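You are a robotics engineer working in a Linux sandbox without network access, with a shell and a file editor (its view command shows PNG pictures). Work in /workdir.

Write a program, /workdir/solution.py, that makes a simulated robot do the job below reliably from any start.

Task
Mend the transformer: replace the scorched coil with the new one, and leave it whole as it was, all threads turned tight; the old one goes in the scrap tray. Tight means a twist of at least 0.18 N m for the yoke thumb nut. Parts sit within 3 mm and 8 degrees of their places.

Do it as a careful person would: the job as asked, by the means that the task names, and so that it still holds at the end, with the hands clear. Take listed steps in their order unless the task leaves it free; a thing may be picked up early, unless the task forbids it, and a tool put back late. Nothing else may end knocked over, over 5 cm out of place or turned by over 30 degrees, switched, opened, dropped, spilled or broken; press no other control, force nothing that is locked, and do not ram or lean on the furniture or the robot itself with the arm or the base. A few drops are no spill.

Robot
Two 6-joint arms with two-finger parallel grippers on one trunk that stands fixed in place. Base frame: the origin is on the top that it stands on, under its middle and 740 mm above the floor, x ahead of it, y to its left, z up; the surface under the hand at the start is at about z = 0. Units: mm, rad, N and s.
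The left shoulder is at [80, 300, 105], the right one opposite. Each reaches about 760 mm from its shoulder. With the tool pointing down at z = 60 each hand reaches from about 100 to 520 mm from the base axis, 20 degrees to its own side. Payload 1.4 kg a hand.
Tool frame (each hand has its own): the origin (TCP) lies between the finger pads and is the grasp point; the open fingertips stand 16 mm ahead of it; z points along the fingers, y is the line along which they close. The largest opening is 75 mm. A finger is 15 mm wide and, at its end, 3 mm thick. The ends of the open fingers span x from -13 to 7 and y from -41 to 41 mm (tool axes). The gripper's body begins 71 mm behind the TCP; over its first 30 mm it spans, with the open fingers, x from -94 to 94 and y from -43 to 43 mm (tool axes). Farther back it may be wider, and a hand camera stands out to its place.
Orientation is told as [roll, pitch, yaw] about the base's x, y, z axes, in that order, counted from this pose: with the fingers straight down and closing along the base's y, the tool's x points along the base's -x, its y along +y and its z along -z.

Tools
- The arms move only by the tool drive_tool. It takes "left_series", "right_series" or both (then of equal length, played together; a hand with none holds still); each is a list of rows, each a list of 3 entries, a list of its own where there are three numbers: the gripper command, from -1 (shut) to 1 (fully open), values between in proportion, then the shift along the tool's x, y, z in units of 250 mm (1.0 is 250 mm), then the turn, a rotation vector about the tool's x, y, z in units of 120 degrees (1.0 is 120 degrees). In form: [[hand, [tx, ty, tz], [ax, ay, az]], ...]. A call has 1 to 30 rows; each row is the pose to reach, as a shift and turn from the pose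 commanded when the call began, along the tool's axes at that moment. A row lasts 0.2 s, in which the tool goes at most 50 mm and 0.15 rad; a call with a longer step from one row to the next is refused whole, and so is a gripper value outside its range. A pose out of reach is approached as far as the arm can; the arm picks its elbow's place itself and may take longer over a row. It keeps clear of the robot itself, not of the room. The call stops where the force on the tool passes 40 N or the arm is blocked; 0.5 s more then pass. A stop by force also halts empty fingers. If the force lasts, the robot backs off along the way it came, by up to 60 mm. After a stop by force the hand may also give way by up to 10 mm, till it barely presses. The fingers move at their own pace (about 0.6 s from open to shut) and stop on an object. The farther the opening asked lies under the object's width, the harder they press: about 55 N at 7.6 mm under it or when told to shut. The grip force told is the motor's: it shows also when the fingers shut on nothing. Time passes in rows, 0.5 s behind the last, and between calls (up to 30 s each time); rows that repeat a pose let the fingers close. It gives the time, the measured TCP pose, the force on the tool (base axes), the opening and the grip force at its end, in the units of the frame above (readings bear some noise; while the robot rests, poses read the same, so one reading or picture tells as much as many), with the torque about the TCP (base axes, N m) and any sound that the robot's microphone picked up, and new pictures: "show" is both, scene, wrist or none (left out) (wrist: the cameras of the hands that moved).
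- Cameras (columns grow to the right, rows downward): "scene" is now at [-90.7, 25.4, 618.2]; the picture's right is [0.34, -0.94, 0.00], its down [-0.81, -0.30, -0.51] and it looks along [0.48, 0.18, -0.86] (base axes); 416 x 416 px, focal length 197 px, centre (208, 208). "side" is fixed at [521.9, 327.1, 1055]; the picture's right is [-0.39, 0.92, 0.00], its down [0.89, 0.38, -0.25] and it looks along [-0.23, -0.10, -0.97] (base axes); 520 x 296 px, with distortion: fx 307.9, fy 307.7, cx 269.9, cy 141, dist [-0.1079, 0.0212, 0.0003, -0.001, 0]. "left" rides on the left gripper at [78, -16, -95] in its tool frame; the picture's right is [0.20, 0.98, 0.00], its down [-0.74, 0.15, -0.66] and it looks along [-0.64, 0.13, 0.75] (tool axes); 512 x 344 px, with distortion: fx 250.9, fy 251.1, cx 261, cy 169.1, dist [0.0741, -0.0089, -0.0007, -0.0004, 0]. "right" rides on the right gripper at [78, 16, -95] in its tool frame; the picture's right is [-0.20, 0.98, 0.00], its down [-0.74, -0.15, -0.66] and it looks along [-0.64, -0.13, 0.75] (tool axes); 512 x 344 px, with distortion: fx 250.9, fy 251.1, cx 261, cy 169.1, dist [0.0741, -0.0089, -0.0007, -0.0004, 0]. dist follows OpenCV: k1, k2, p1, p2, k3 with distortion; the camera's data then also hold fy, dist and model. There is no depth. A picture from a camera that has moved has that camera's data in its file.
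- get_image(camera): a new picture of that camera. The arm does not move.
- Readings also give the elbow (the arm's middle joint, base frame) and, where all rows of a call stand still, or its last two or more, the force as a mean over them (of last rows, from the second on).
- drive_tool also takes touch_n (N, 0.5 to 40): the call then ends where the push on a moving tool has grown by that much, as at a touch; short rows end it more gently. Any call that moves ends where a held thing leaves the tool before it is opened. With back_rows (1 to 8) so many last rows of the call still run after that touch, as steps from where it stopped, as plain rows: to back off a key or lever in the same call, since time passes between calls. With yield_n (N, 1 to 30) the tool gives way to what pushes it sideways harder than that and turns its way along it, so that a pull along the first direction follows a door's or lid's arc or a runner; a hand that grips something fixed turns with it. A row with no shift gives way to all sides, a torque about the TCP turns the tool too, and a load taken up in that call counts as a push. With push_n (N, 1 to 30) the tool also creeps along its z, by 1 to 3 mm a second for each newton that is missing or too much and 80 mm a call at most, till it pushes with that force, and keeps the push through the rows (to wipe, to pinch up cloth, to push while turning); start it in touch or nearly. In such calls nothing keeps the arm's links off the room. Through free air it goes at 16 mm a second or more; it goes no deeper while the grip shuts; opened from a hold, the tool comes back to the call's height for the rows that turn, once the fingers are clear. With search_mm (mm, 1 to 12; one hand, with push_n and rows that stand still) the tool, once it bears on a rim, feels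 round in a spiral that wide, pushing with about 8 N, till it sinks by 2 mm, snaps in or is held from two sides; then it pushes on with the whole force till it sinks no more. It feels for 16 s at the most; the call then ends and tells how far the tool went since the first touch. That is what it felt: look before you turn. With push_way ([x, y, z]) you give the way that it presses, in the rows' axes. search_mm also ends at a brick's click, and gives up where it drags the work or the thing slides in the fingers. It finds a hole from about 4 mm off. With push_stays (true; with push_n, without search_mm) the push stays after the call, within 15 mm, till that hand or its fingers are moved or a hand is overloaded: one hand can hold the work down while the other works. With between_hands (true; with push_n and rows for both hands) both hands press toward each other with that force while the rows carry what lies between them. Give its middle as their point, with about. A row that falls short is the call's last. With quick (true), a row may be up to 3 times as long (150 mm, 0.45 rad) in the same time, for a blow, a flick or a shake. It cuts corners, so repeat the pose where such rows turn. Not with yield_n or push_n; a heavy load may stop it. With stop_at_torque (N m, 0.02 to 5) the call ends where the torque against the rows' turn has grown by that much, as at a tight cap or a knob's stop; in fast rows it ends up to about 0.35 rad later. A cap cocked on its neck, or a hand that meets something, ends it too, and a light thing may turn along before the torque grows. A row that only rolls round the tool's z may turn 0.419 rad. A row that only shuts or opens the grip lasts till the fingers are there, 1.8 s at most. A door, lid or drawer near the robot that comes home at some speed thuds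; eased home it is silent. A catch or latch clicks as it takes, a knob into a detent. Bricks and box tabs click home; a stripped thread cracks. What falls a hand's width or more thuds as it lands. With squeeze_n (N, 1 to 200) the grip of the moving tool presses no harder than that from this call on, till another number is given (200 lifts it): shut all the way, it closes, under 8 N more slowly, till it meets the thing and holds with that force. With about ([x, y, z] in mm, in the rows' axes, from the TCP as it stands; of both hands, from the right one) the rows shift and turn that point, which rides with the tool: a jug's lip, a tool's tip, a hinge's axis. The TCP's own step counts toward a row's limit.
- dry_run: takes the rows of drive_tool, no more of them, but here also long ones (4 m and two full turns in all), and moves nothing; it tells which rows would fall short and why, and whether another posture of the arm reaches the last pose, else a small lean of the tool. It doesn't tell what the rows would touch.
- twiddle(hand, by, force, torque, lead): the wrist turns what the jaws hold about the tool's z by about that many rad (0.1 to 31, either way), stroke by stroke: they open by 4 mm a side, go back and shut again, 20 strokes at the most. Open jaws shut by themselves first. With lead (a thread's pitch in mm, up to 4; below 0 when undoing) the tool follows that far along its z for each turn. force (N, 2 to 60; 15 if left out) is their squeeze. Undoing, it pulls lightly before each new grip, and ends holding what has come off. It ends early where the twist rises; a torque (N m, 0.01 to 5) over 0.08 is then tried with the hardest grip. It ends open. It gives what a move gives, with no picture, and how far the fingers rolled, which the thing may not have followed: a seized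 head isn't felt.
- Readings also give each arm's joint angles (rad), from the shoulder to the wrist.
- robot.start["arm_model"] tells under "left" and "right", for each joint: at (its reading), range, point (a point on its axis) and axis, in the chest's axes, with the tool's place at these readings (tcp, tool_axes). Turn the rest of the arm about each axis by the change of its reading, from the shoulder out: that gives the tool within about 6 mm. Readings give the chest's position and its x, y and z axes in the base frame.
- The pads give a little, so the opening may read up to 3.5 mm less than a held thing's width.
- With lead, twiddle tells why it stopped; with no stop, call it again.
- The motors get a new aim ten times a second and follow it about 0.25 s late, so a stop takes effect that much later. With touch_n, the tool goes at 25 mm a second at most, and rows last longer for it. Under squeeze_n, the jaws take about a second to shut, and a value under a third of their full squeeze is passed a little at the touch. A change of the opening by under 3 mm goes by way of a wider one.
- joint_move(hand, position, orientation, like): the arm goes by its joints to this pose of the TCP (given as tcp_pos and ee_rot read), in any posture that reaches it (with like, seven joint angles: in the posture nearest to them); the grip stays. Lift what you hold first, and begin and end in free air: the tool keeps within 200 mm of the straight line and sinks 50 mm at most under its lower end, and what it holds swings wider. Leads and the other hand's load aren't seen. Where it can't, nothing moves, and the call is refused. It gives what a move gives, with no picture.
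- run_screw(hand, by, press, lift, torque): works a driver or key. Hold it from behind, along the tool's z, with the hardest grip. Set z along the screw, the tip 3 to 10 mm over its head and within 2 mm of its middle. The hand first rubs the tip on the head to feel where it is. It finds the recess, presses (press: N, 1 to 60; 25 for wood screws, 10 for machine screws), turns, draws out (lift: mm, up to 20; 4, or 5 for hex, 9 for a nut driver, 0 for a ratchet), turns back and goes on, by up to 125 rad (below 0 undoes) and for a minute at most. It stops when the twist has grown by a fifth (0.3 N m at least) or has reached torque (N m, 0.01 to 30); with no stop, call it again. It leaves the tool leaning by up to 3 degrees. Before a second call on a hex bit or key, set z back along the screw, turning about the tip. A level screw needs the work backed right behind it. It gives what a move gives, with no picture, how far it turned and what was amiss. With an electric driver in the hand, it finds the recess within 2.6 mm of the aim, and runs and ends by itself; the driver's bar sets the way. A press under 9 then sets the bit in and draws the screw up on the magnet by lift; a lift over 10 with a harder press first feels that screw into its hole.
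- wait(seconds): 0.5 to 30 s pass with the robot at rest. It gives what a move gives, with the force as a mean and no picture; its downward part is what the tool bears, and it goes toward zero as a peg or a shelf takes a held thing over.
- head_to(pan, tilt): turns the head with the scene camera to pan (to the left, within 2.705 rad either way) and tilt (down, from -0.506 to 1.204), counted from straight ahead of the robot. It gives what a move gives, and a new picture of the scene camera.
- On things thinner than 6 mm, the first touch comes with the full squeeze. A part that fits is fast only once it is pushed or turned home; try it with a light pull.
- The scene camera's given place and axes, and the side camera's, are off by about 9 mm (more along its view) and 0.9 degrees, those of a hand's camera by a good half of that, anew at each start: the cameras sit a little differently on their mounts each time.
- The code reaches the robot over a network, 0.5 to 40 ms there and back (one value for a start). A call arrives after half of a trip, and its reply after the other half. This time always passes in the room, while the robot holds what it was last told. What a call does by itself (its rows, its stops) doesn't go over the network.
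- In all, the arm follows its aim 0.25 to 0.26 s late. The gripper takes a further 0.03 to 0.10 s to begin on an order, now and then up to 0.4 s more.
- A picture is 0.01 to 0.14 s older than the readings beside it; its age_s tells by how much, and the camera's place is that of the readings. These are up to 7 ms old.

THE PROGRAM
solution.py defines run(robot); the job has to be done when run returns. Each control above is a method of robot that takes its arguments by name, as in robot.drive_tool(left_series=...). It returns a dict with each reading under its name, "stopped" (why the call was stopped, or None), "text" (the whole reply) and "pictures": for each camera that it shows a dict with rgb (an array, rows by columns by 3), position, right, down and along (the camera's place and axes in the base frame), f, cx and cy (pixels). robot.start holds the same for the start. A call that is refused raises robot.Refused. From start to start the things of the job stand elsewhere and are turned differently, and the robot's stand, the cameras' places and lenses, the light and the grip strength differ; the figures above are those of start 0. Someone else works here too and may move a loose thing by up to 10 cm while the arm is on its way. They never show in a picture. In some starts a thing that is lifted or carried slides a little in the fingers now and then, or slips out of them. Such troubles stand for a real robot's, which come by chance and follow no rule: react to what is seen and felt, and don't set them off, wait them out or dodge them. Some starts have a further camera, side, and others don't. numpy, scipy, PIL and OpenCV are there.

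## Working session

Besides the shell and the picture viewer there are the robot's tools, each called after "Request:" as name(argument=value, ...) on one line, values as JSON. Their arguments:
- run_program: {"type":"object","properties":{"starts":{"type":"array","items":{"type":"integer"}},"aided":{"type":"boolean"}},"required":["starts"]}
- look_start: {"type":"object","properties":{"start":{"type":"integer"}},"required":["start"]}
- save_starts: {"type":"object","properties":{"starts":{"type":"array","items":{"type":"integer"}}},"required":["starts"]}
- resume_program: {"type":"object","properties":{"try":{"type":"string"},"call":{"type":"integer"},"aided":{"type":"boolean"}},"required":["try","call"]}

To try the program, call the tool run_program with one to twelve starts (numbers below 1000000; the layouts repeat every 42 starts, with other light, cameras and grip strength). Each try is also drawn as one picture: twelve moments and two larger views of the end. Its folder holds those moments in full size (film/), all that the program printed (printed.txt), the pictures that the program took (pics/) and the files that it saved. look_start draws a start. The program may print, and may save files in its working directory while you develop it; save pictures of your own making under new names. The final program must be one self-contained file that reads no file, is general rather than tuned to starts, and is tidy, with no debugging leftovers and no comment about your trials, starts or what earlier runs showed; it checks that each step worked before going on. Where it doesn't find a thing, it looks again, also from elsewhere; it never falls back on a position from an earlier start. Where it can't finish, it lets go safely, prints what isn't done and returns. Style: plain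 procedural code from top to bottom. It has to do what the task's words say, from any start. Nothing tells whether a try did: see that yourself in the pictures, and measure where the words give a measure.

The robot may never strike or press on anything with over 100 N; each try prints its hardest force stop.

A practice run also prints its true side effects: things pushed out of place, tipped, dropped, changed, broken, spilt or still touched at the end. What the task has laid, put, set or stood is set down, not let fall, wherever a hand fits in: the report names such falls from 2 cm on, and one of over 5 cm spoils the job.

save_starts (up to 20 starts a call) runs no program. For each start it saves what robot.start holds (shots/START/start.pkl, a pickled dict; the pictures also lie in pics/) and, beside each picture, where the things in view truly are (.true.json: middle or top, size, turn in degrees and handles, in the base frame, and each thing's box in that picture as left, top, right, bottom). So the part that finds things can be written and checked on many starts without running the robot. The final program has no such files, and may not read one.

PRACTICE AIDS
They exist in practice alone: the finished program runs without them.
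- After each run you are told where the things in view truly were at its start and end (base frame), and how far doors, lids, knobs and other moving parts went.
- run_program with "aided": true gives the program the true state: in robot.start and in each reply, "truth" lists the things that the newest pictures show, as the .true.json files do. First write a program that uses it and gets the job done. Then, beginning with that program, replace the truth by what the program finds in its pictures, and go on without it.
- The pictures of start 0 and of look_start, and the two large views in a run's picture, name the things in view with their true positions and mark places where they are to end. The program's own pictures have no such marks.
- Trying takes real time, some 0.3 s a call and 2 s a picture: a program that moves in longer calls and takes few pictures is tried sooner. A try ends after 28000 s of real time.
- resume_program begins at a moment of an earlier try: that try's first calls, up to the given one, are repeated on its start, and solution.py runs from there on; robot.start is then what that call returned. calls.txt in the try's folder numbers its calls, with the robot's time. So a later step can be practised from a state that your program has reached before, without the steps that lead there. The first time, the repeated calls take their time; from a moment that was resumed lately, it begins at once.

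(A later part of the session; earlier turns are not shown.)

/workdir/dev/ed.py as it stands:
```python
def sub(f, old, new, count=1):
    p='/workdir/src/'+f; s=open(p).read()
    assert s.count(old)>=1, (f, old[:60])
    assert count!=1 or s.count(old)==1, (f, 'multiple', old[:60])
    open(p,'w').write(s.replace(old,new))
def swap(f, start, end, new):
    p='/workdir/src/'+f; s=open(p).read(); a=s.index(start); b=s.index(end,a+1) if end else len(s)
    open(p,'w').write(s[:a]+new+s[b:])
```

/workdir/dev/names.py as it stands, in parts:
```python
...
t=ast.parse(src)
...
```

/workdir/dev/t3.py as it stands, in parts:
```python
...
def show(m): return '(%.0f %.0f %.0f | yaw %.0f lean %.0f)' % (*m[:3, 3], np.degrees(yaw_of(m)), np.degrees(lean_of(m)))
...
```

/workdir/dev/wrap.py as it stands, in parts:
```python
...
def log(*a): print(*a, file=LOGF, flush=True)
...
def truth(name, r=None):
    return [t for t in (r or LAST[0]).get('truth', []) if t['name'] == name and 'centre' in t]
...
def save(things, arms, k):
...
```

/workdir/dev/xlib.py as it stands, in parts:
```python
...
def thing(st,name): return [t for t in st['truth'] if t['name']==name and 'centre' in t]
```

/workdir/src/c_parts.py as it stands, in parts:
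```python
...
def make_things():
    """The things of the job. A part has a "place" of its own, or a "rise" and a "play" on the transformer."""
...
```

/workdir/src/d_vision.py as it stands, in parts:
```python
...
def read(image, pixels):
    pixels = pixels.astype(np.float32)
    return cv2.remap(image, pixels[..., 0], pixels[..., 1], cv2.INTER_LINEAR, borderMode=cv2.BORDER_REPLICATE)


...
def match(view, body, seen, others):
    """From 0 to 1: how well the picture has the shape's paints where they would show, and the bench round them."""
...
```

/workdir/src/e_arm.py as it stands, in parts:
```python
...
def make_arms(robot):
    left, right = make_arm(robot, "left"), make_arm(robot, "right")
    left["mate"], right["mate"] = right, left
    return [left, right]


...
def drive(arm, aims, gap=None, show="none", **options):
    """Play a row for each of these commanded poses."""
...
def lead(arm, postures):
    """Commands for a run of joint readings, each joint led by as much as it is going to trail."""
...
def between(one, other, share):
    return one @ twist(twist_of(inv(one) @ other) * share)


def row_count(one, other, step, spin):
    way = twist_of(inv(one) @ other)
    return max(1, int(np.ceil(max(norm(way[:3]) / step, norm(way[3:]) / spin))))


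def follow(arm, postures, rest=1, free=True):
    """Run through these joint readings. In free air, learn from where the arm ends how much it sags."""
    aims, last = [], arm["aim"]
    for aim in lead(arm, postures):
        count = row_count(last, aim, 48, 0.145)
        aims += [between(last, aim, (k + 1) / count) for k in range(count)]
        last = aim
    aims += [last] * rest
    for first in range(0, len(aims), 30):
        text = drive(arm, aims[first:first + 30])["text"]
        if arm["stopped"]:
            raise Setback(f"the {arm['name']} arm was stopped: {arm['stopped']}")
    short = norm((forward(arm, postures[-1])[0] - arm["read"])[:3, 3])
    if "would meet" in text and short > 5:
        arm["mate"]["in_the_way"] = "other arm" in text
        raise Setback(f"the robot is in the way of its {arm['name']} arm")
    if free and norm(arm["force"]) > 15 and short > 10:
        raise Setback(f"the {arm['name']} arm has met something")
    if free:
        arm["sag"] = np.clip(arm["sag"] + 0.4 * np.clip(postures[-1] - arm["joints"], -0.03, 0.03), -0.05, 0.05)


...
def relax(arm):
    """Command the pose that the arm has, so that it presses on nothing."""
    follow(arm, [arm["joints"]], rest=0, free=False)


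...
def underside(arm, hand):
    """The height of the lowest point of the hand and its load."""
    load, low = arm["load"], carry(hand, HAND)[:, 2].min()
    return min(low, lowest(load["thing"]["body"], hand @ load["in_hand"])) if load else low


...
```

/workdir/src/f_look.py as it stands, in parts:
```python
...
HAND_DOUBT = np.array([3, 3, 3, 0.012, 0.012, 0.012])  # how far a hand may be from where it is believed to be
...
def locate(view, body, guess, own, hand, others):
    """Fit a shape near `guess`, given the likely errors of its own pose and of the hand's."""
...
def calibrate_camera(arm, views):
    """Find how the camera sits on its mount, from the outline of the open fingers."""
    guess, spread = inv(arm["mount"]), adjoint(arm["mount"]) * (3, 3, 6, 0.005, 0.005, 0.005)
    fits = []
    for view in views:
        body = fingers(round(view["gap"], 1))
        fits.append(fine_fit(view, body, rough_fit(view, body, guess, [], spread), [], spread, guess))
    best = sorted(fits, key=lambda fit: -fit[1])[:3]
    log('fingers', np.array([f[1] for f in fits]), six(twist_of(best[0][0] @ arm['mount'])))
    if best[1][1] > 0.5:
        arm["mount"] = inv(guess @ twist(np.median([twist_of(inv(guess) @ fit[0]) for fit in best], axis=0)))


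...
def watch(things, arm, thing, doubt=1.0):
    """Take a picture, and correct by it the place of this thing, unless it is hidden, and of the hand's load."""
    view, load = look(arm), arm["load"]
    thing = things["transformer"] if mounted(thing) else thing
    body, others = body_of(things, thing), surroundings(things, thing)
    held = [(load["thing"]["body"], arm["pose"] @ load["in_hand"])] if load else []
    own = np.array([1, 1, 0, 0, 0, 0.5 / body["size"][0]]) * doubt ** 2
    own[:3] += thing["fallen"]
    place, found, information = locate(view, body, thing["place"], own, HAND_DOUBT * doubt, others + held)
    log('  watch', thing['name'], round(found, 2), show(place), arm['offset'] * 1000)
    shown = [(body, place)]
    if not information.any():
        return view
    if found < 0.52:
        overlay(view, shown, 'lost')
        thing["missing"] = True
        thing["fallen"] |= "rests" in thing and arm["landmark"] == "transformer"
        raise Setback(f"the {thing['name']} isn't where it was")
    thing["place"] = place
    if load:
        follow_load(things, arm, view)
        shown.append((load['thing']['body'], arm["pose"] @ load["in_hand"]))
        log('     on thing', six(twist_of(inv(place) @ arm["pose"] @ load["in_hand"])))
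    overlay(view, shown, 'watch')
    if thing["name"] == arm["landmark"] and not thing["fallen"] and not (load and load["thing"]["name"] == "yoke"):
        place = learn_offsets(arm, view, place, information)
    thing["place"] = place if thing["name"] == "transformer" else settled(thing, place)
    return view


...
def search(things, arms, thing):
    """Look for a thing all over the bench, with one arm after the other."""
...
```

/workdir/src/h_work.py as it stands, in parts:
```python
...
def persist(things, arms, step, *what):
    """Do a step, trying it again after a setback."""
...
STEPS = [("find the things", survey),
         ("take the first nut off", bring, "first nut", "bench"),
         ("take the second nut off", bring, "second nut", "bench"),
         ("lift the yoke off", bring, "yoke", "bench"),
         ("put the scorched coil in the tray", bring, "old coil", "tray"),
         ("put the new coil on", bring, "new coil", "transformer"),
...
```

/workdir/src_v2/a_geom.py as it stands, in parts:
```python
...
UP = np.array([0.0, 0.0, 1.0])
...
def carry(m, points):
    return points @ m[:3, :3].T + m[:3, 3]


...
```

```bash
cd /workdir; cp -r src src_v3; cat > dg.sh <<'EOF'
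#!/bin/bash
# digest of a run
grep -v "^#\|   spot\|  rise\|  twist\|   likely\|   fit\|  watch\|  load\|     on thing\|CHECKPOINT\|fingers \|strokes\|  on seat" /workdir/runs/$1/log.txt | cut -c1-220
EOF
chmod +x dg.sh; ./dg.sh 031_start14; echo; ./dg.sh 031_start22
```

```text
STEP survey ()
pick out transformer left [0.01 0.43 0.55 0.08 0.05] (432.3 127.6 -5.6 | yaw -135.1 lean 1.2)
pick out transformer left [0.66] (432.3 118.3 2.3 | yaw -134.9 lean 0.5)
pick out tray left [0.   0.83 0.68 0.73 0.69 0.04 0.56 0.  ] (263.7 183.6 -4.1 | yaw 20.8 lean 0.5)
pick out new coil left [0.   0.05 0.04 0.64 0.03 0.03 0.12 0.1 ] (266.1 -97.1 -1.6 | yaw 8.3 lean 0.6)
STEP bring ('first nut', 'bench')
  pull 7.9
free place first nut 1.07 (189.4 18.2 0.0 | yaw -165.1 lean 0.0)
set down first nut (188.4 18.2 3.3 | yaw -165.1 lean 0.2) 3.2
STEP bring ('second nut', 'bench')
  pull 0.6
  pull 5.5
free place second nut 1.06 (336.9 385.6 0.0 | yaw -108.1 lean 0.0)
SETBACK the second nut slipped out of the fingers
SETBACK the left arm was stopped: stopped in row 1 (left hand): the held thing left the tool; the commanded pose is now the measured one
STEP bring ('second nut', 'bench')
unravel far second nut 0.68 (334.8 385.2 -3.0 | yaw 109.3 lean 0.9)
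unravel near second nut 0.64 (335.2 384.3 -0.6 | yaw -117.5 lean 0.5)
STEP bring ('yoke', 'bench')
grasp yoke bench 0.9 yaw 0.0 tilt 0.0
free place yoke 2.16 (389.3 319.7 0.0 | yaw 3.4 lean 0.0)
set down yoke (390.0 319.6 -0.4 | yaw 3.4 lean 0.4) -0.4
STEP bring ('old coil', 'tray')
grasp old coil tray 1.16 yaw 0.0 tilt 0.0
set down old coil (251.5 188.4 3.7 | yaw 19.9 lean 0.2) 0.9
STEP bring ('new coil', 'transformer')
pick out new coil right [0.   0.   0.7  0.71 0.72] (268.7 -60.7 20.6 | yaw 100.0 lean 3.4)
grasp new coil bench 2.58 yaw 0.0 tilt 0.0
free place new coil 1.27 (158.9 -56.6 0.0 | yaw 67.9 lean 0.0)
set down new coil (159.2 -56.2 1.9 | yaw 68.1 lean 0.3) 1.8
grasp new coil transformer 1.51 yaw -1.57 tilt 0.0
STEP bring ('yoke', 'transformer')
grasp yoke transformer 0.67 yaw 0.0 tilt 0.0
STEP screw_on ('first nut',)
grasp first nut transformer 1.31 yaw 1.57 tilt 0.1
STEP screw_on ('second nut',)
grasp second nut transformer 1.37 yaw 2.62 tilt 0.2
SETBACK the second nut isn't where it was
STEP screw_on ('second nut',)
unravel far second nut 0.69 (334.4 386.4 -4.5 | yaw -24.4 lean 1.0)
unravel near second nut 0.66 (334.9 384.7 -2.3 | yaw 160.8 lean 0.9)
grasp second nut transformer 1.65 yaw 2.09 tilt 0.2
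STEP tighten ('second nut',)
TIGHT 0.505
STEP tighten ('first nut',)
TIGHT 0.515

STEP survey ()
pick out transformer left [0.66 0.7  0.66 0.5  0.  ] (265.6 263.0 5.1 | yaw -80.4 lean 3.6)
pick out transformer left [0.73] (247.8 275.8 0.1 | yaw -80.4 lean 0.4)
pick out tray left [0.85 0.81 0.   0.1  0.   0.05 0.25 0.07] (185.8 587.9 -1.2 | yaw 64.7 lean 0.2)
pick out new coil left [0.   0.06 0.73 0.77 0.77 0.72 0.05 0.06] (255.5 91.0 0.2 | yaw 43.9 lean 0.9)
STEP bring ('first nut', 'bench')
  pull 8.7
free place first nut 1.23 (125.4 121.4 0.0 | yaw -154.6 lean 0.0)
set down first nut (125.3 120.6 1.5 | yaw -154.7 lean 0.0) 1.4
STEP bring ('second nut', 'bench')
  pull 7.4
free place second nut 1.4 (149.1 444.7 0.0 | yaw -42.5 lean 0.0)
set down second nut (148.5 445.3 0.8 | yaw -42.4 lean 0.2) 0.7
STEP bring ('yoke', 'bench')
grasp yoke bench 0.59 yaw 3.14 tilt 0.0
free place yoke 2.34 (137.7 20.4 0.0 | yaw 137.0 lean 0.0)
set down yoke (137.9 18.0 6.0 | yaw 137.2 lean 0.2) 5.9
STEP bring ('old coil', 'tray')
grasp old coil tray 1.59 yaw 3.14 tilt 0.0
set down old coil (174.1 578.0 14.3 | yaw 155.4 lean 0.8) 5.6
STEP bring ('new coil', 'transformer')
grasp new coil transformer 1.25 yaw -1.57 tilt 0.0
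FEEL 0
STEP bring ('yoke', 'transformer')
grasp yoke transformer 1.0 yaw 3.14 tilt 0.0
FEEL 0
STEP screw_on ('first nut',)
grasp first nut transformer 0.87 yaw 1.57 tilt 0.0
SETBACK the first nut slipped out of the fingers
SETBACK the left arm was stopped: stopped in row 1 (left hand): the held thing left the tool; the commanded pose is now the measured one
STEP screw_on ('first nut',)
unravel far first nut 0.69 (128.3 121.7 -0.8 | yaw -148.6 lean 1.8)
unravel near first nut 0.7 (128.5 122.4 1.4 | yaw 13.8 lean 2.9)
grasp first nut transformer 0.86 yaw -1.05 tilt 0.0
STEP screw_on ('second nut',)
grasp second nut transformer 0.43 yaw 1.57 tilt 0.0
STEP tighten ('second nut',)
TIGHT 0.54
STEP tighten ('first nut',)
TIGHT 0.515
```

View /workdir/runs/031_start14/film.png

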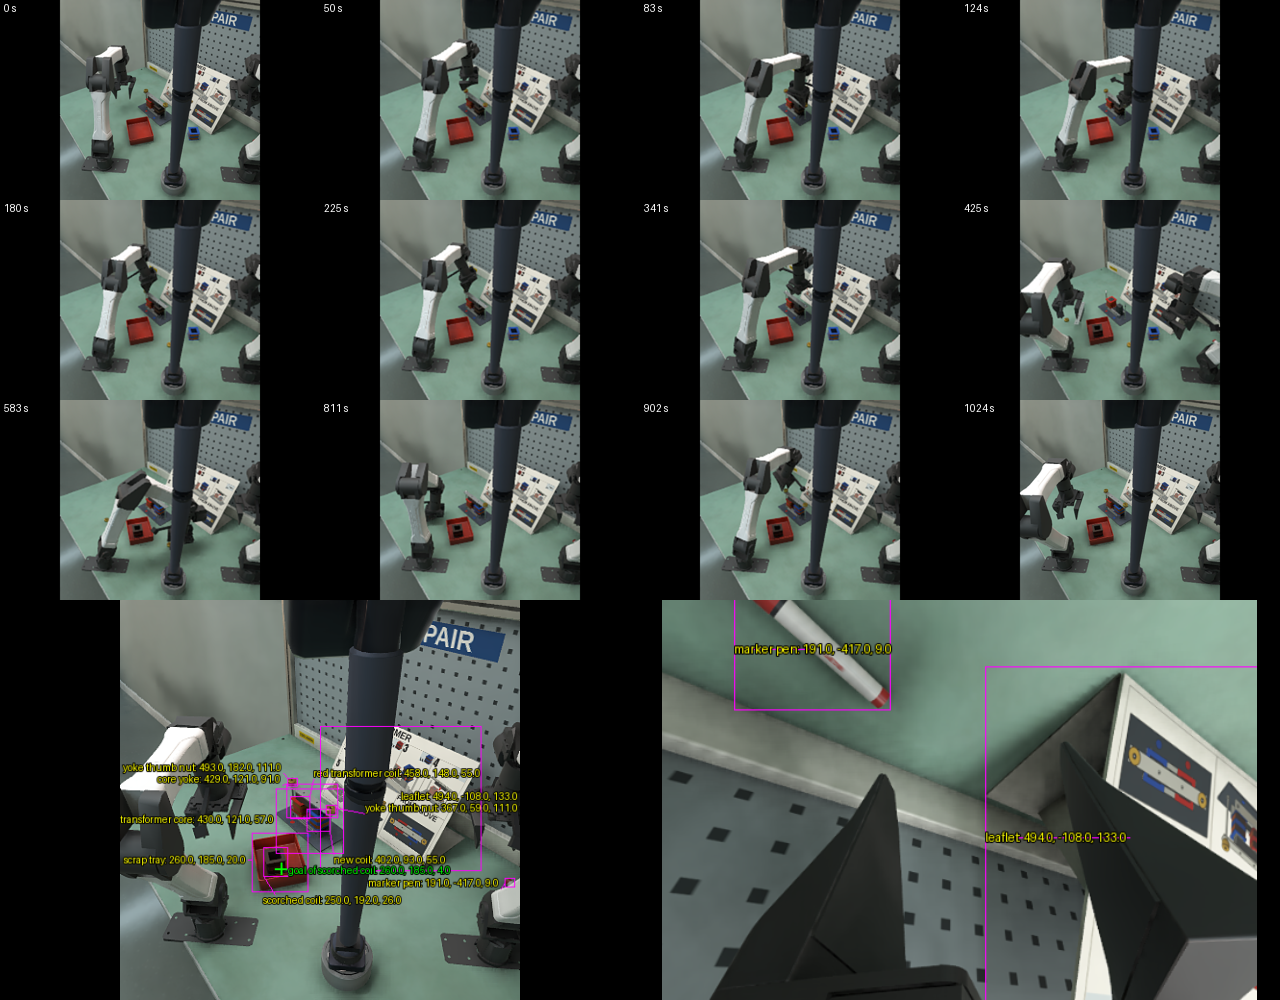

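```bash
cd /workdir && grep -n -B6 -A6 "SETBACK the second nut slipped" runs/031_start14/log.txt | cut -c1-330; grep -n -B8 -A2 "SETBACK the second nut isn" runs/031_start14/log.txt | cut -c1-300; ls runs/031_start14/*lost*
```

```text
220-#115 drive_tool left 3 {'show': 'none'} t 268.2 p [491.9, 182.6, 145.7] [0.024, -0.402, -0.18] F [-3.4, 1.7, -3.0] T [-0.05, -0.03, -0.03] gap 24.8 54.2 []
221-free place second nut 1.06 (336.9 385.6 0.0 | yaw -108.1 lean 0.0)
222-#116 drive_tool left 12 {'show': 'none'} t 272.1 p [331.8, 388.8, 155.0] [0.019, -0.381, 0.314] F [1.7, 0.6, 1.0] T [-0.02, 0.04, 0.0] gap 24.8 53.5 []
223-#117 drive_tool left 1 {'show': 'wrist'} t 272.8 p [331.8, 388.8, 155.0] [0.019, -0.379, 0.314] F [2.5, 0.9, 1.0] T [0.0, 0.0, 0.04] gap 24.8 54.4 []
224-  load 1.0 slid [0.5 0.1 2.9 | 0.1 -0.3 -0.0]
225-#118 drive_tool left 7 {'show': 'none'} t 275.0 p [331.0, 385.8, 82.5] [0.018, -0.388, 0.312] F [0.1, 1.1, 1.4] T [-0.06, 0.03, -0.03] gap 0.0 41.3 []
226:SETBACK the second nut slipped out of the fingers
227-#119 drive_tool left 1 {'show': 'none'} t 275.7 p [330.1, 386.2, 81.2] [0.018, -0.386, 0.312] F [-1.1, -0.5, -0.2] T [-0.01, -0.05, -0.03] gap 0.0 41.2 ['stopped in row 1 (left hand): the held thing left the tool; the commanded pose is now the measured one']
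228-SETBACK the left arm was stopped: stopped in row 1 (left hand): the held thing left the tool; the commanded pose is now the measured one
229-#120 drive_tool left 1 {'show': 'none'} t 276.4 p [330.4, 386.5, 81.4] [0.016, -0.388, 0.314] F [1.3, 0.6, 1.0] T [0.01, 0.03, 0.04] gap 0.0 41.5 []
230-#121 drive_tool left 1 {'show': 'none'} t 277.5 p [330.4, 386.3, 81.3] [0.016, -0.388, 0.314] F [2.4, 0.4, 0.3] T [0.01, 0.03, 0.01] gap 45.0 0.1 []
231-#122 drive_tool left 7 {'show': 'none'} t 279.5 p [309.1, 379.8, 137.0] [0.016, -0.394, 0.316] F [1.0, -0.4, -1.4] T [0.05, -0.03, 0.04] gap 45.0 0.1 []
232-STEP bring ('second nut', 'bench')
597-#324 drive_tool left 1 {'show': 'wrist'} t 729.0 p [344.0, 392.2, 84.9] [0.023, 0.206, 0.558] F [0.2, 1.0, 0.7] T [-0.07, 0.03, 0.03] gap 47.6 0.0 []
598-  watch second nut 0.83 (333.8 385.9 -11.5 | yaw -118.6 lean 0.2) [ -0.58   0.94   3.   -17.45 -19.96 -11.77]
599-#325 drive_tool left 6 {'show': 'none'} t 731.0 p [335.1, 390.3, 38.5] [0.024, 0.208, 0.597] F [0.7, -0.1, 1.9] T [0.01, 0.02, -0.04] gap 47.6 0.0 []
600-#326 drive_tool left 1 {'show': 'wrist'} t 731.7 p [335.0, 390.3, 38.5] [0.024, 0.208, 0.597] F [1.2, -0.4, 1.6] T [-0.01, 0.02, -0.04] gap 47.6 0.2 []
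601-  watch second nut 0.7 (335.5 388.1 -10.1 | yaw -116.6 lean 0.1) [ -0.58   0.94   3.   -17.45 -19.96 -11.77]
602-#327 drive_tool left 4 {'show': 'none'} t 733.3 p [331.8, 389.0, 17.2] [0.025, 0.202, 0.595] F [4.1, 1.9, 6.3] T [0.12, 0.05, -0.08] gap 47.5 0.1 []
603-#328 drive_tool left 1 {'show': 'wrist'} t 734.0 p [331.8, 389.0, 17.2] [0.026, 0.203, 0.595] F [4.2, 1.0, 6.4] T [0.11, 0.04, -0.09] gap 47.5 0.0 []
604-  watch second nut 0.46 (334.8 387.2 -8.4 | yaw -116.6 lean 0.1) [ -0.58   0.94   3.   -17.45 -19.96 -11.77]
605:SETBACK the second nut isn't where it was
606-#329 drive_tool left 1 {'show': 'none'} t 734.9 p [331.8, 388.3, 17.8] [0.024, 0.203, 0.592] F [4.0, 1.6, 2.8] T [0.14, -0.01, -0.03] gap 47.6 0.1 []
607-#330 drive_tool left 1 {'show': 'none'} t 735.9 p [334.1, 385.8, 18.5] [0.012, 0.202, 0.593] F [3.8, 0.4, 3.5] T [0.01, 0.04, -0.03] gap 65.5 0.0 []
runs/031_start14/o_328_lost.jpg
```

```bash
cd /workdir && python3 -c "
import cv2,numpy as np
ims=[cv2.imread('runs/031_start14/'+f) for f in ('o_324_watch.jpg','o_326_watch.jpg','o_328_lost.jpg')]
cv2.imwrite('dev/m.png',np.hstack([i[150:600,300:800] for i in ims]))"; sed -n 606,660p runs/031_start14/log.txt | grep -v "likely\|  fit" | cut -c1-220
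```

```text
#329 drive_tool left 1 {'show': 'none'} t 734.9 p [331.8, 388.3, 17.8] [0.024, 0.203, 0.592] F [4.0, 1.6, 2.8] T [0.14, -0.01, -0.03] gap 47.6 0.1 []
#330 drive_tool left 1 {'show': 'none'} t 735.9 p [334.1, 385.8, 18.5] [0.012, 0.202, 0.593] F [3.8, 0.4, 3.5] T [0.01, 0.04, -0.03] gap 65.5 0.0 []
#331 drive_tool left 8 {'show': 'none'} t 738.0 p [342.8, 391.4, 71.7] [0.012, 0.218, 0.597] F [0.3, -0.7, -0.9] T [-0.01, -0.07, 0.01] gap 65.7 0.0 []
#332 drive_tool right 1 {'show': 'none'} t 738.8 p [210.6, -312.6, 168.5] [-0.075, -0.22, 0.021] F [1.0, -0.2, -0.2] T [0.0, -0.01, -0.04] gap 67.7 0.1 []
#333 drive_tool right 1 {'show': 'none'} t 740.1 p [210.6, -312.8, 168.5] [-0.077, -0.22, 0.024] F [0.4, 0.3, -0.4] T [-0.02, -0.02, 0.0] gap 74.8 0.1 []
STEP screw_on ('second nut',)
#334 drive_tool left 9 {'show': 'none'} t 742.6 p [286.3, 375.4, 161.0] [0.021, 0.016, 0.323] F [2.5, 1.6, 1.9] T [-0.07, 0.03, 0.01] gap 74.6 0.1 []
#335 drive_tool left 1 {'show': 'wrist'} t 743.3 p [286.3, 375.3, 161.0] [0.021, 0.016, 0.323] F [2.9, 1.8, 1.6] T [0.0, -0.02, 0.03] gap 74.6 0.0 []
#336 drive_tool left 14 {'show': 'none'} t 747.0 p [329.8, 339.9, 164.8] [0.025, -0.012, 1.526] F [-3.1, -0.4, -1.1] T [0.0, -0.02, -0.03] gap 74.6 0.0 []
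#337 drive_tool left 1 {'show': 'wrist'} t 747.7 p [329.8, 339.9, 164.8] [0.025, -0.012, 1.526] F [-2.2, 0.2, -2.4] T [0.04, 0.01, -0.01] gap 74.6 0.0 []
#338 drive_tool left 23 {'show': 'none'} t 753.1 p [299.7, 428.5, 165.7] [-0.009, 0.026, -0.88] F [0.9, 0.3, -0.5] T [-0.05, -0.01, 0.07] gap 74.6 0.0 []
#339 drive_tool left 1 {'show': 'wrist'} t 753.9 p [299.7, 428.5, 165.7] [-0.009, 0.026, -0.88] F [1.5, -1.0, 0.5] T [-0.03, -0.02, 0.05] gap 74.6 0.1 []
unravel far second nut 0.69 (334.4 386.4 -4.5 | yaw -24.4 lean 1.0)
#340 drive_tool left 17 {'show': 'none'} t 769.5 p [316.5, 381.6, 48.8] [0.019, 0.01, 0.318] F [-0.9, 0.3, 1.6] T [-0.03, 0.04, -0.04] gap 74.6 0.1 []
#341 drive_tool left 1 {'show': 'wrist'} t 770.2 p [316.5, 381.6, 48.8] [0.019, 0.01, 0.318] F [-0.7, 1.1, 1.5] T [-0.04, 0.02, -0.06] gap 74.6 0.1 []
#342 drive_tool left 20 {'show': 'none'} t 775.1 p [330.0, 375.2, 44.4] [0.017, -0.014, 1.519] F [-0.1, 0.7, 1.3] T [-0.01, 0.03, -0.03] gap 74.6 0.0 []
#343 drive_tool left 1 {'show': 'wrist'} t 775.8 p [329.9, 375.2, 44.4] [0.017, -0.014, 1.519] F [0.0, 0.0, 1.5] T [0.0, 0.01, -0.03] gap 74.6 0.0 []
#344 drive_tool left 29 {'show': 'none'} t 782.5 p [321.3, 399.7, 49.1] [-0.005, 0.026, -0.893] F [-0.5, 0.7, 1.3] T [-0.01, 0.02, 0.02] gap 74.6 0.0 []
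#345 drive_tool left 1 {'show': 'wrist'} t 783.2 p [321.2, 399.7, 49.1] [-0.005, 0.026, -0.893] F [0.9, 0.2, 1.6] T [0.0, 0.0, 0.02] gap 74.6 0.0 []
unravel near second nut 0.66 (334.9 384.7 -2.3 | yaw 160.8 lean 0.9)
grasp second nut transformer 1.65 yaw 2.09 tilt 0.2
#346 drive_tool left 11 {'show': 'none'} t 799.6 p [333.8, 373.2, 157.5] [-0.016, 0.22, -1.375] F [0.0, 0.4, -0.3] T [-0.01, 0.02, 0.04] gap 47.6 0.1 []
#347 drive_tool left 1 {'show': 'wrist'} t 800.4 p [333.8, 373.2, 157.5] [-0.016, 0.22, -1.375] F [1.5, 0.5, 1.2] T [-0.05, 0.0, 0.02] gap 47.6 0.1 []
  watch second nut 0.81 (335.3 385.5 -6.6 | yaw 161.0 lean 0.1) [ -0.58   0.94   3.   -17.45 -19.96 -11.77]
#348 drive_tool left 9 {'show': 'none'} t 802.9 p [334.1, 374.9, 84.0] [-0.007, 0.222, -1.37] F [-0.3, -0.8, 1.0] T [0.01, 0.02, 0.04] gap 47.6 0.1 []
#349 drive_tool left 1 {'show': 'wrist'} t 803.6 p [334.1, 374.9, 84.0] [-0.008, 0.222, -1.37] F [-0.3, -1.1, 1.4] T [-0.03, 0.02, 0.06] gap 47.6 0.0 []
  watch second nut 0.81 (335.8 385.4 -6.8 | yaw 160.0 lean 0.1) [ -0.58   0.94   3.   -17.45 -19.96 -11.77]
#350 drive_tool left 6 {'show': 'none'} t 805.6 p [332.5, 383.0, 42.6] [-0.011, 0.22, -1.386] F [0.1, -1.3, 0.7] T [0.04, -0.02, 0.03] gap 47.6 0.0 []
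#351 drive_tool left 1 {'show': 'wrist'} t 806.3 p [332.5, 383.0, 42.5] [-0.011, 0.22, -1.386] F [1.9, -0.9, 0.8] T [-0.01, 0.02, 0.02] gap 47.6 0.0 []
  watch second nut 0.87 (335.4 385.2 -4.3 | yaw 160.1 lean 0.1) [ -0.58   0.94   3.   -17.45 -19.96 -11.77]
#352 drive_tool left 4 {'show': 'none'} t 807.8 p [331.7, 387.1, 18.5] [-0.007, 0.22, -1.39] F [0.3, -0.9, 2.7] T [-0.12, 0.02, 0.08] gap 47.6 0.5 []
#353 drive_tool left 1 {'show': 'wrist'} t 808.5 p [331.5, 387.5, 18.5] [-0.007, 0.22, -1.388] F [-0.3, -1.1, 2.0] T [-0.13, 0.05, 0.04] gap 47.6 0.0 []
  watch second nut 0.8 (335.5 384.5 -2.7 | yaw 160.1 lean 0.0) [ -0.58   0.94   3.   -17.45 -19.96 -11.77]
#354 drive_tool left 3 {'show': 'none'} t 809.9 p [332.8, 386.7, 19.9] [-0.009, 0.222, -1.388] F [-1.6, 0.5, 0.3] T [-0.03, -0.02, -0.03] gap 47.6 0.1 []
#355 drive_tool left 1 {'show': 'none'} t 811.3 p [333.2, 387.2, 20.3] [-0.007, 0.221, -1.384] F [-1.0, 0.2, 0.1] T [0.0, 0.0, 0.0] gap 24.4 53.9 []
```

View /workdir/dev/m.png

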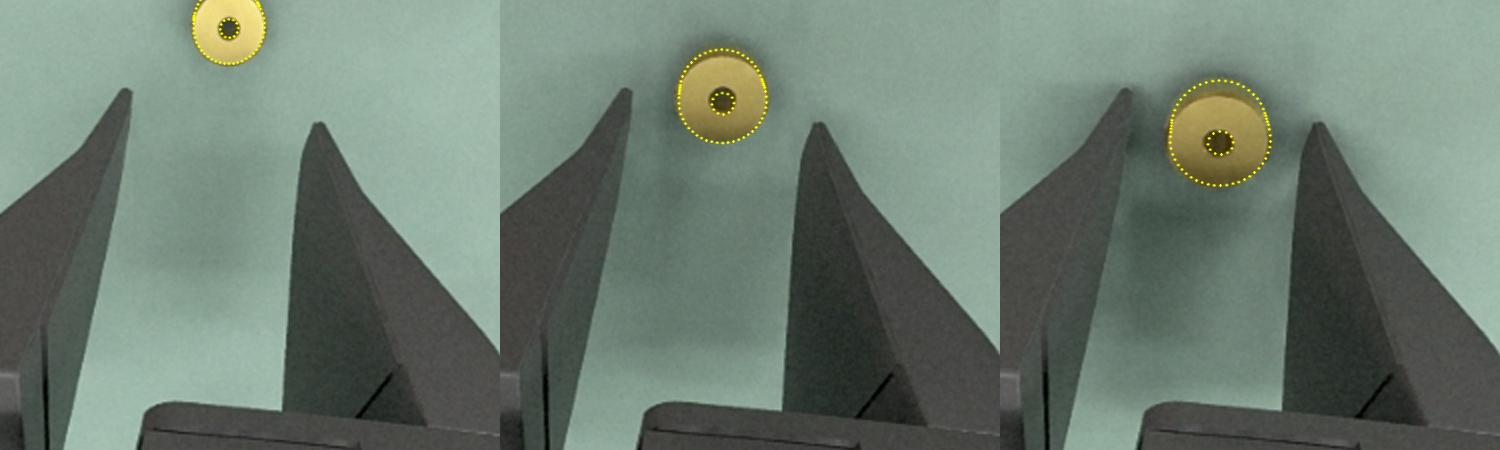

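```bash
cd /workdir && cat > dev/st.py <<'EOF'
import sys,glob,re,numpy as np,collections
F=collections.defaultdict(list)
for pat in sys.argv[1:]:
  for f in sorted(glob.glob(f'/workdir/runs/{pat}/log.txt')):
    z=None
    for l in open(f):
        if l.startswith('#'):
            m=re.search(r' p \[[^,]+, [^,]+, ([^\]]+)\]',l); z=float(m.group(1)) if m else z
        m=re.match(r'  watch (\D+) ([\d.]+) \(\S+ \S+ (\S+)',l)
        if m:
            n=m.group(1).split()[-1]; F[n,'far' if z>100 else 'mid' if z>30 else 'near'].append((float(m.group(2)),float(m.group(3))))
for k in sorted(F):
    a=np.array(F[k]); print(k,len(a),'found',np.percentile(a[:,0],[0,5,25,50]).round(2),'z',np.percentile(a[:,1],[0,10,50,90,100]).round(1))
EOF
python3 dev/st.py '020*' '025*' '031*'; grep -h "watch .* nut" runs/031*/log.txt | cut -c1-70; cat dev/replay.py dev/rec.py
```

```text
('coil', 'far') 13 found [0.72 0.74 0.78 0.81] z [-2.8 -0.6  3.1  5.4  5.7]
('coil', 'mid') 39 found [0.59 0.7  0.76 0.77] z [-1.3 -0.3  2.9  6.3 10.6]
('nut', 'far') 29 found [0.   0.19 0.53 0.8 ] z [-6.6 -4.8 -1.8 15.2 16.7]
('nut', 'mid') 43 found [0.44 0.61 0.9  0.93] z [-11.5  -4.2  -1.9   2.1  16.7]
('nut', 'near') 24 found [0.46 0.55 0.82 0.92] z [-8.4 -3.3 -1.1  6.3 17.6]
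('transformer', 'far') 593 found [0.67 0.8  0.88 0.93] z [-4.8 -1.7  0.   1.1  3.6]
('transformer', 'mid') 21 found [0.85 0.88 0.91 0.92] z [-0.3 -0.2  0.2  0.8  1.6]
('tray', 'far') 18 found [0.34 0.73 0.86 0.94] z [-11.4  -5.9  -0.4   4.7  14.2]
('yoke', 'far') 9 found [0.91 0.91 0.93 0.95] z [-4.2 -4.1 -0.9  3.6  5.8]
('yoke', 'mid') 18 found [0.72 0.75 0.84 0.9 ] z [-3.1 -1.6 -0.6  4.5  6. ]
('yoke', 'near') 9 found [0.61 0.62 0.67 0.79] z [-3.1 -2.2 -1.1  4.3  5.5]
  watch first nut 0.91 (228.7 283.6 -2.8 | yaw -114.9 lean 0.1) [  0.3
  watch second nut 0.97 (308.9 315.0 -3.3 | yaw -139.8 lean 0.1) [ -0.
  watch first nut 0.8 (229.2 287.0 -2.4 | yaw -114.6 lean 0.2) [ -2.16
  watch first nut 0.9 (229.7 284.5 -3.3 | yaw -114.6 lean 0.1) [ -2.16
  watch first nut 0.91 (229.3 283.2 -2.9 | yaw -114.6 lean 0.0) [ -2.1
  watch second nut 0.8 (307.8 317.6 -3.7 | yaw -140.5 lean 0.3) [ -0.6
  watch second nut 0.94 (308.8 315.6 -4.9 | yaw -140.5 lean 0.1) [ -0.
  watch second nut 0.96 (308.8 314.1 -4.6 | yaw -140.5 lean 0.0) [ -0.
  watch first nut 0.97 (187.7 18.7 2.2 | yaw -165.2 lean 0.1) [  1.03 
  watch first nut 0.8 (189.1 19.1 -4.1 | yaw -165.4 lean 0.3) [  0.29 
  watch first nut 0.86 (188.7 20.3 -1.8 | yaw -165.5 lean 0.1) [  0.29
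  watch first nut 0.93 (188.2 21.1 0.6 | yaw -165.4 lean 0.1) [  0.29 
  watch second nut 0.81 (335.9 384.9 -5.4 | yaw -118.2 lean 0.3) [ -0.
  watch second nut 0.83 (333.8 385.9 -11.5 | yaw -118.6 lean 0.2) [ -0
  watch second nut 0.7 (335.5 388.1 -10.1 | yaw -116.6 lean 0.1) [ -0.
  watch second nut 0.46 (334.8 387.2 -8.4 | yaw -116.6 lean 0.1) [ -0.
  watch second nut 0.81 (335.3 385.5 -6.6 | yaw 161.0 lean 0.1) [ -0.5
  watch second nut 0.81 (335.8 385.4 -6.8 | yaw 160.0 lean 0.1) [ -0.5
  watch second nut 0.87 (335.4 385.2 -4.3 | yaw 160.1 lean 0.1) [ -0.5
  watch second nut 0.8 (335.5 384.5 -2.7 | yaw 160.1 lean 0.0) [ -0.58
  watch first nut 0.91 (99.2 -135.2 1.1 | yaw -17.3 lean 0.1) [ -0.08 
  watch second nut 0.93 (192.5 -41.6 1.8 | yaw -75.8 lean 0.1) [ -0.74
  watch first nut 0.87 (101.1 -134.5 -3.9 | yaw -15.6 lean 0.2) [  0.9
  watch first nut 0.94 (100.6 -135.8 -2.1 | yaw -15.6 lean 0.1) [  0.9
  watch first nut 0.83 (99.9 -136.2 -0.7 | yaw -15.6 lean 0.1) [  0.9 
  watch second nut 0.94 (192.7 -39.6 3.9 | yaw -76.4 lean 0.3) [  0.81
  watch second nut 1.0 (192.4 -40.8 2.4 | yaw -76.5 lean 0.0) [  0.81 
  watch second nut 0.95 (192.6 -40.9 2.3 | yaw -76.5 lean 0.1) [  0.81
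  watch first nut 0.89 (125.7 121.7 1.8 | yaw -154.7 lean 0.1) [ 0.18 
  watch second nut 0.94 (148.6 445.2 1.1 | yaw -42.4 lean 0.2) [ 0.15 
  watch first nut 0.9 (125.7 121.2 0.2 | yaw -157.2 lean 0.1) [-1.37 -
  watch first nut 0.91 (125.3 121.9 1.1 | yaw -157.1 lean 0.0) [-1.37 
  watch first nut 0.95 (126.1 122.3 1.5 | yaw -157.2 lean 0.0) [-1.37 
  watch first nut 0.96 (129.0 122.4 -0.9 | yaw 14.2 lean 0.2) [-1.37 -
  watch first nut 1.0 (128.8 123.3 0.9 | yaw 15.4 lean 0.1) [-1.37 -4.
  watch first nut 0.99 (128.4 122.5 0.6 | yaw 13.4 lean 0.1) [-1.37 -4
  watch first nut 0.94 (128.4 123.0 1.5 | yaw 13.4 lean 0.0) [-1.37 -4
  watch second nut 0.96 (147.5 446.7 0.4 | yaw -43.4 lean 0.1) [-0.06 
  watch second nut 0.94 (148.3 445.5 0.4 | yaw -43.4 lean 0.0) [-0.06 
  watch second nut 0.89 (148.6 445.2 0.6 | yaw -43.4 lean 0.0) [-0.06 
"""replay RUN: feeds the logged replies to that run's program; records every watch -> /tmp/rp_RUN.pkl"""
import sys,pickle,os,time,types
run=sys.argv[1]; L=pickle.load(open(f'/workdir/runs/{run}/log.pkl','rb'))
s=int(run.split('start')[1]); st=pickle.load(open(f'/workdir/shots/{s}/start.pkl','rb'))
os.makedirs('/tmp/rp',exist_ok=True); os.chdir('/tmp/rp')
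G={'__name__':'sol'}; exec(compile(open(f'/workdir/runs/{run}/solution.py').read(),'sol','exec'),G)
class End(BaseException): pass
class R:
    start=st; Refused=KeyError; i=0
    def __getattr__(s,name):
        def call(**kw):
            if R.i>=len(L): raise End
            R.i+=1; return L[R.i-1]['r']
        return call
REC=[]; G['overlay']=lambda *a,**k:None; G['save']=lambda *a:None
w0=G['watch']
def watch(things,arm,thing,doubt=1.0):
    t=time.process_time(); v=w0(things,arm,thing,doubt); ld=arm['load']
    REC.append(dict(n=L[R.i-1]['n'],view={k:(x.astype('uint8') if k=='rgb' else x) for k,x in v.items() if k not in('paint','fingers')},mount=arm['mount'],name=thing['name'],
        rises={n:t_.get('rise') for n,t_ in things.items()},places={n:t_['place'] for n,t_ in things.items()},plays={n:t_['play'] for n,t_ in things.items()},load=ld and (ld['thing']['name'],ld['in_hand'],ld['seized']),truth=L[R.i-1]['r'].get('truth'),cpu=time.process_time()-t))
    return v
G['watch']=watch
t=time.process_time()
try: G['main'](G['Spy'](R()))
except End: pass
print('cpu',time.process_time()-t,'watch cpu',sum(r['cpu'] for r in REC),len(REC))
pickle.dump(REC,open(f'/tmp/rp_{run}.pkl','wb'))
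exec(open('/workdir/dev/off.py').read())
def load_rec(run): return pickle.load(open(f'/tmp/rp_{run}.pkl','rb'))
def scene(r):
    v=dict(r['view']); w=make_view(dict(rgb=v['rgb'],position=(0,0,0),right=(1,0,0),down=(0,1,0),along=(0,0,1),f=1,cx=0,cy=0)); v['paint'],v['rgb']=w['paint'],w['rgb']
    v['fingers']=[(fingers(round(v['gap']),1.5),inv(r['mount']))]
    th=make_things(); r['name']='transformer' if r['rises'].get(r['name']) is not None else r['name']
    for n in th:
        th[n]['place']=r['places'][n]
        th[n]['rise']=r['rises'][n]; th[n]['play']=r['plays'][n]
    held=[(th[r['load'][0]]['body'],v['hand']@r['load'][1])] if r['load'] else []
    return v,th,held
```

```bash
cd /workdir && cat > /tmp/e.py <<'EOF'
exec(open('/workdir/dev/ed.py').read())
swap('e_arm.py','def follow(arm','    for first in range(0, len(aims), 30):','''def rows_through(arm, postures):
    """Commands that lead through these joint readings in steps of the length allowed."""
    aims, last = [], arm["aim"]
    for aim in lead(arm, postures):
        count = row_count(last, aim, 48, 0.145)
        aims += [between(last, aim, (k + 1) / count) for k in range(count)]
        last = aim
    return aims


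def follow(arm, postures, rest=1, free=True):
    """Run through these joint readings. In free air, learn from where the arm ends how much it sags."""
    aims = rows_through(arm, postures)
    aims += aims[-1:] * rest
''')
sub('e_arm.py','''    follow(arm, [arm["joints"]], rest=0, free=False)''','''    drive(arm, rows_through(arm, [arm["joints"]]))''')
sub('f_look.py','''    own = np.array([1, 1, 0, 0, 0, 0.5 / body["size"][0]]) * doubt ** 2
    own[:3] += thing["fallen"]
    place, found, information = locate(view, body, thing["place"], own, HAND_DOUBT * doubt, others + held)
''','''    fits = []
    for width in (doubt, 2.5):
        own = np.array([1, 1, 0, 0, 0, 0.5 / body["size"][0]]) * width ** 2 + np.repeat((thing["fallen"], 0), 3)
        if not fits or fits[0][1] < 0.72:
            fits.append(locate(view, body, thing["place"], own, HAND_DOUBT * width, others + held))
    place, found, information = max(fits, key=lambda fit: fit[1])
''')
EOF
python3 /tmp/e.py
cat > dev/x13.py <<'EOF'
# drop drill: lets go of the load at chosen moments
DR = np.random.default_rng(int(time.time()) % 100000)
LEFT = {'first nut': 2, 'second nut': 2, 'yoke': 2, 'old coil': 1, 'new coil': 2}
follow0 = follow
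def follow(arm, postures, rest=1, free=True):
    load = arm['load']
    if load and LEFT[load['thing']['name']] > 0 and not load['rescued'] and underside(arm, arm['pose']) > 15 and DR.random() < (0.75 if len(postures) > 8 and free else 0.08):
        LEFT[load['thing']['name']] -= 1
        k = int(DR.integers(1, len(postures) + 1))
        if k > 3: follow0(arm, postures[:k - 3], 0, False)
        drive(arm, rows_through(arm, postures[max(k - 3, 0):k + 1]), load['thing']['width'] + 6)
        log('DROP', load['thing']['name'], 'from', show(arm['pose'] @ load['in_hand']))
        drive(arm, [arm['aim']] * 2)
        drive(arm, [arm['aim']], 0)
        log('NOT DROPPED'); return
    return follow0(arm, postures, rest, free)
examine0 = examine
def examine(things, arm, part, views):
    r = examine0(things, arm, part, views)
    tn = {'yoke': 'core yoke', 'old coil': 'scorched coil', 'new coil': 'new coil'}.get(part['name'], 'yoke thumb nut')
    log('EXAMINED', r, part['name'], carry(part['place'], UP * part['middle']), show(part['place']), 'TRUE', [(t['centre'], t['yaw'], t['tilt']) for t in truth(tn)])
    return r
def main(robot):
    things, arms = make_things(), make_arms(robot)
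    for k, (_, step, *what) in enumerate(STEPS[:7] + [('', bring, 'first nut', 'transformer')]):
        if k == 6: LEFT.update({'yoke': 2, 'first nut': 2})
        try: persist(things, arms, step, *what)
        except Setback as e:
            log('GAVE UP', e); print('gave up at', what); break
        save(things, arms, k + 1)
EOF
python3 dev/names.py | grep -v "unused local"; ./mk.sh dev/x13.py
```

```text
unused top ['COPPER', 'checkpoint', 'draw_map', 'go', 'restore', 'resume', 'time', 'true_flat']
```

Request:
run_program(starts=[45,51,62,64], aided=true)

```text
start 45: the program ran to its end; ended at 1447 s after 596 calls; force stops 0; side effects: none; picture: runs/032_start45/film.png
truly, at the start (base frame, mm): transformer core middle [226.0, 134.0, 57.0], turned -124.0 degrees; red transformer coil middle [248.0, 167.0, 55.0], turned -124.0 degrees; new coil middle [205.0, -59.0, 22.0], turned 130.0 degrees; core yoke middle [226.0, 134.0, 91.0], turned -124.0 degrees; yoke thumb nut middle [275.0, 207.0, 111.0], turned -124.0 degrees; yoke thumb nut middle [177.0, 61.0, 111.0], turned -124.0 degrees; scorched coil middle [204.0, 102.0, 55.0], turned -124.0 degrees; scrap tray top [458.0, 215.0, 4.0], turned -138.0 degrees; scrap tray middle [458.0, 215.0, 20.0], turned -138.0 degrees; leaflet middle [465.0, -81.0, 133.0], turned -145.0 degrees; marker pen middle [120.0, -488.0, 9.0], turned -155.0 degrees
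truly, at the end (base frame, mm): transformer core middle [226.0, 134.0, 57.0], turned -124.0 degrees; red transformer coil middle [248.0, 167.0, 55.0], turned -124.0 degrees; new coil middle [204.0, 103.0, 55.0], turned -34.0 degrees; core yoke middle [226.0, 135.0, 91.0], turned 56.0 degrees; yoke thumb nut middle [310.0, 318.0, 8.0], turned -31.0 degrees; yoke thumb nut middle [177.0, 61.0, 117.0], turned 10.0 degrees; scorched coil middle [449.0, 220.0, 26.0], turned 42.0 degrees; leaflet middle [465.0, -81.0, 133.0], turned -145.0 degrees; scrap tray middle [458.0, 215.0, 20.0], turned -138.0 degrees; marker pen middle [120.0, -488.0, 9.0], turned -155.0 degrees
Setback: the first nut slipped out of the fingers.
Setback: the yoke slipped out of the fingers.
Setback: the old coil slipped out of the fingers.
Setback: the first nut slipped out of the fingers.
Setback: the robot is in the way of its left arm.
Setback: the robot is in the way of its left arm.
Setback: the robot is in the way of its left arm.
Setback: the first nut slipped out of the fingers.
Setback: the first nut doesn't go on.
Setback: the first nut doesn't go on.

start 51: the program ran to its end; ended at 555 s after 227 calls; force stops 0; side effects: none; picture: runs/032_start51/film.png
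truly, at the start (base frame, mm): transformer core middle [302.0, 92.0, 57.0], turned -159.0 degrees; red transformer coil middle [339.0, 106.0, 55.0], turned -159.0 degrees; new coil middle [132.0, -49.0, 22.0], turned -148.0 degrees; core yoke middle [302.0, 92.0, 91.0], turned -159.0 degrees; yoke thumb nut middle [384.0, 123.0, 111.0], turned -159.0 degrees; yoke thumb nut middle [220.0, 61.0, 111.0], turned -159.0 degrees; scorched coil middle [266.0, 78.0, 55.0], turned -159.0 degrees; scrap tray top [432.0, 283.0, 4.0], turned -128.0 degrees; scrap tray middle [432.0, 283.0, 20.0], turned -128.0 degrees; marker pen middle [191.0, -417.0, 9.0], turned -155.0 degrees; leaflet middle [529.0, -47.0, 133.0], turned -139.0 degrees
truly, at the end (base frame, mm): transformer core middle [302.0, 92.0, 57.0], turned -159.0 degrees; red transformer coil middle [339.0, 106.0, 55.0], turned -159.0 degrees; new coil middle [132.0, -49.0, 22.0], turned -148.0 degrees; core yoke middle [304.0, 94.0, 106.0], turned -160.0 degrees; yoke thumb nut middle [297.0, 304.0, 8.0], turned -84.0 degrees; yoke thumb nut middle [229.0, 248.0, 8.0], turned -53.0 degrees; scorched coil middle [266.0, 78.0, 55.0], turned -159.0 degrees; scrap tray top [432.0, 283.0, 4.0], turned -128.0 degrees; marker pen middle [191.0, -417.0, 9.0], turned -155.0 degrees; leaflet middle [529.0, -47.0, 133.0], turned -139.0 degrees; scrap tray middle [432.0, 283.0, 20.0], turned -128.0 degrees
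Setback: the second nut slipped out of the fingers.
Setback: the yoke slipped out of the fingers.
Setback: the yoke slipped out of the fingers.
Setback: the transformer isn't where it was.
Setback: the transformer isn't where it was.
Setback: the transformer isn't where it was.
Setback: the transformer isn't where it was.
Setback: the transformer isn't where it was.
Setback: the transformer isn't where it was.
gave up at ['yoke', 'bench']

start 62: the program ran to its end; ended at 516 s after 199 calls; force stops 0; side effects: tu yoke is still touched; picture: runs/032_start62/film.png
truly, at the start (base frame, mm): transformer core middle [314.0, 28.0, 57.0], turned -126.0 degrees; red transformer coil middle [337.0, 59.0, 55.0], turned -126.0 degrees; new coil middle [119.0, 82.0, 22.0], turned -114.0 degrees; core yoke middle [314.0, 28.0, 91.0], turned -126.0 degrees; yoke thumb nut middle [366.0, 99.0, 111.0], turned -126.0 degrees; yoke thumb nut middle [262.0, -43.0, 111.0], turned -126.0 degrees; scorched coil middle [291.0, -3.0, 55.0], turned -126.0 degrees; scrap tray top [448.0, 228.0, 4.0], turned -168.0 degrees; scrap tray middle [448.0, 228.0, 20.0], turned -168.0 degrees; marker pen middle [191.0, -417.0, 9.0], turned -155.0 degrees; leaflet middle [485.0, -101.0, 133.0], turned -131.0 degrees
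truly, at the end (base frame, mm): transformer core middle [314.0, 28.0, 57.0], turned -126.0 degrees; red transformer coil middle [337.0, 59.0, 55.0], turned -126.0 degrees; new coil middle [119.0, 82.0, 22.0], turned -114.0 degrees; core yoke middle [323.0, 225.0, 149.0], turned -75.0 degrees; yoke thumb nut middle [239.0, 273.0, 8.0], turned -37.0 degrees; yoke thumb nut middle [222.0, 148.0, 13.0], turned 163.0 degrees; scorched coil middle [291.0, -3.0, 55.0], turned -126.0 degrees; scrap tray top [448.0, 228.0, 4.0], turned -168.0 degrees; scrap tray middle [448.0, 228.0, 20.0], turned -168.0 degrees; marker pen middle [191.0, -417.0, 9.0], turned -155.0 degrees; leaflet middle [485.0, -101.0, 133.0], turned -131.0 degrees
Setback: the first nut slipped out of the fingers.
Setback: the yoke slipped out of the fingers.
Setback: the left arm doesn't reach its goal.
Setback: the left arm doesn't reach its goal.
Setback: the left arm doesn't reach its goal.
Setback: the left arm doesn't reach its goal.
Setback: the left arm doesn't reach its goal.
Setback: the left arm doesn't reach its goal.
Setback: the left arm doesn't reach its goal.
gave up at ['yoke', 'bench']

start 64: the program ran to its end; ended at 1034 s after 420 calls; force stops 0; side effects: none; picture: runs/032_start64/film.png
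truly, at the start (base frame, mm): transformer core middle [258.0, 275.0, 57.0], turned -78.0 degrees; red transformer coil middle [250.0, 313.0, 55.0], turned -78.0 degrees; new coil middle [266.0, 93.0, 22.0], turned -46.0 degrees; core yoke middle [258.0, 275.0, 91.0], turned -78.0 degrees; yoke thumb nut middle [240.0, 361.0, 111.0], turned -78.0 degrees; yoke thumb nut middle [276.0, 189.0, 111.0], turned -78.0 degrees; scorched coil middle [266.0, 237.0, 55.0], turned -78.0 degrees; scrap tray top [197.0, 583.0, 4.0], turned -115.0 degrees; marker pen middle [480.0, -210.0, 9.0], turned -110.0 degrees; leaflet middle [480.0, 258.0, 133.0], turned -91.0 degrees; scrap tray middle [197.0, 583.0, 20.0], turned -115.0 degrees
truly, at the end (base frame, mm): transformer core middle [258.0, 275.0, 57.0], turned -78.0 degrees; red transformer coil middle [250.0, 313.0, 55.0], turned -78.0 degrees; new coil middle [266.0, 93.0, 22.0], turned -46.0 degrees; core yoke middle [152.0, 260.0, 12.0], turned -71.0 degrees; yoke thumb nut middle [163.0, 442.0, 8.0], turned 25.0 degrees; yoke thumb nut middle [137.0, 124.0, 8.0], turned 25.0 degrees; scorched coil middle [188.0, 295.0, 32.0], turned 0.0 degrees; scrap tray top [197.0, 583.0, 4.0], turned -115.0 degrees; leaflet middle [480.0, 258.0, 133.0], turned -91.0 degrees; scrap tray middle [197.0, 583.0, 20.0], turned -115.0 degrees; marker pen middle [480.0, -210.0, 9.0], turned -110.0 degrees
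Setback: the first nut slipped out of the fingers.
Setback: the yoke slipped out of the fingers.
Setback: the robot is in the way of its left arm.
Setback: the robot is in the way of its left arm.
Setback: the fingers have missed the old coil.
Setback: the old coil slipped out of the fingers.
Setback: the fingers have missed the old coil.
Setback: the old coil isn't where it was.
Setback: the old coil is nowhere to be seen.
Setback: the old coil is nowhere to be seen.
Setback: the right arm was stopped: stopped in row 8 (right hand): the arm was blocked (forearm on something outside); the commanded pose is now the measured one.
Setback: the right arm was stopped: stopped in row 3 (right hand): the arm was blocked (forearm on something outside); the commanded pose is now the measured one.
gave up at ['old coil', 'tray']
```

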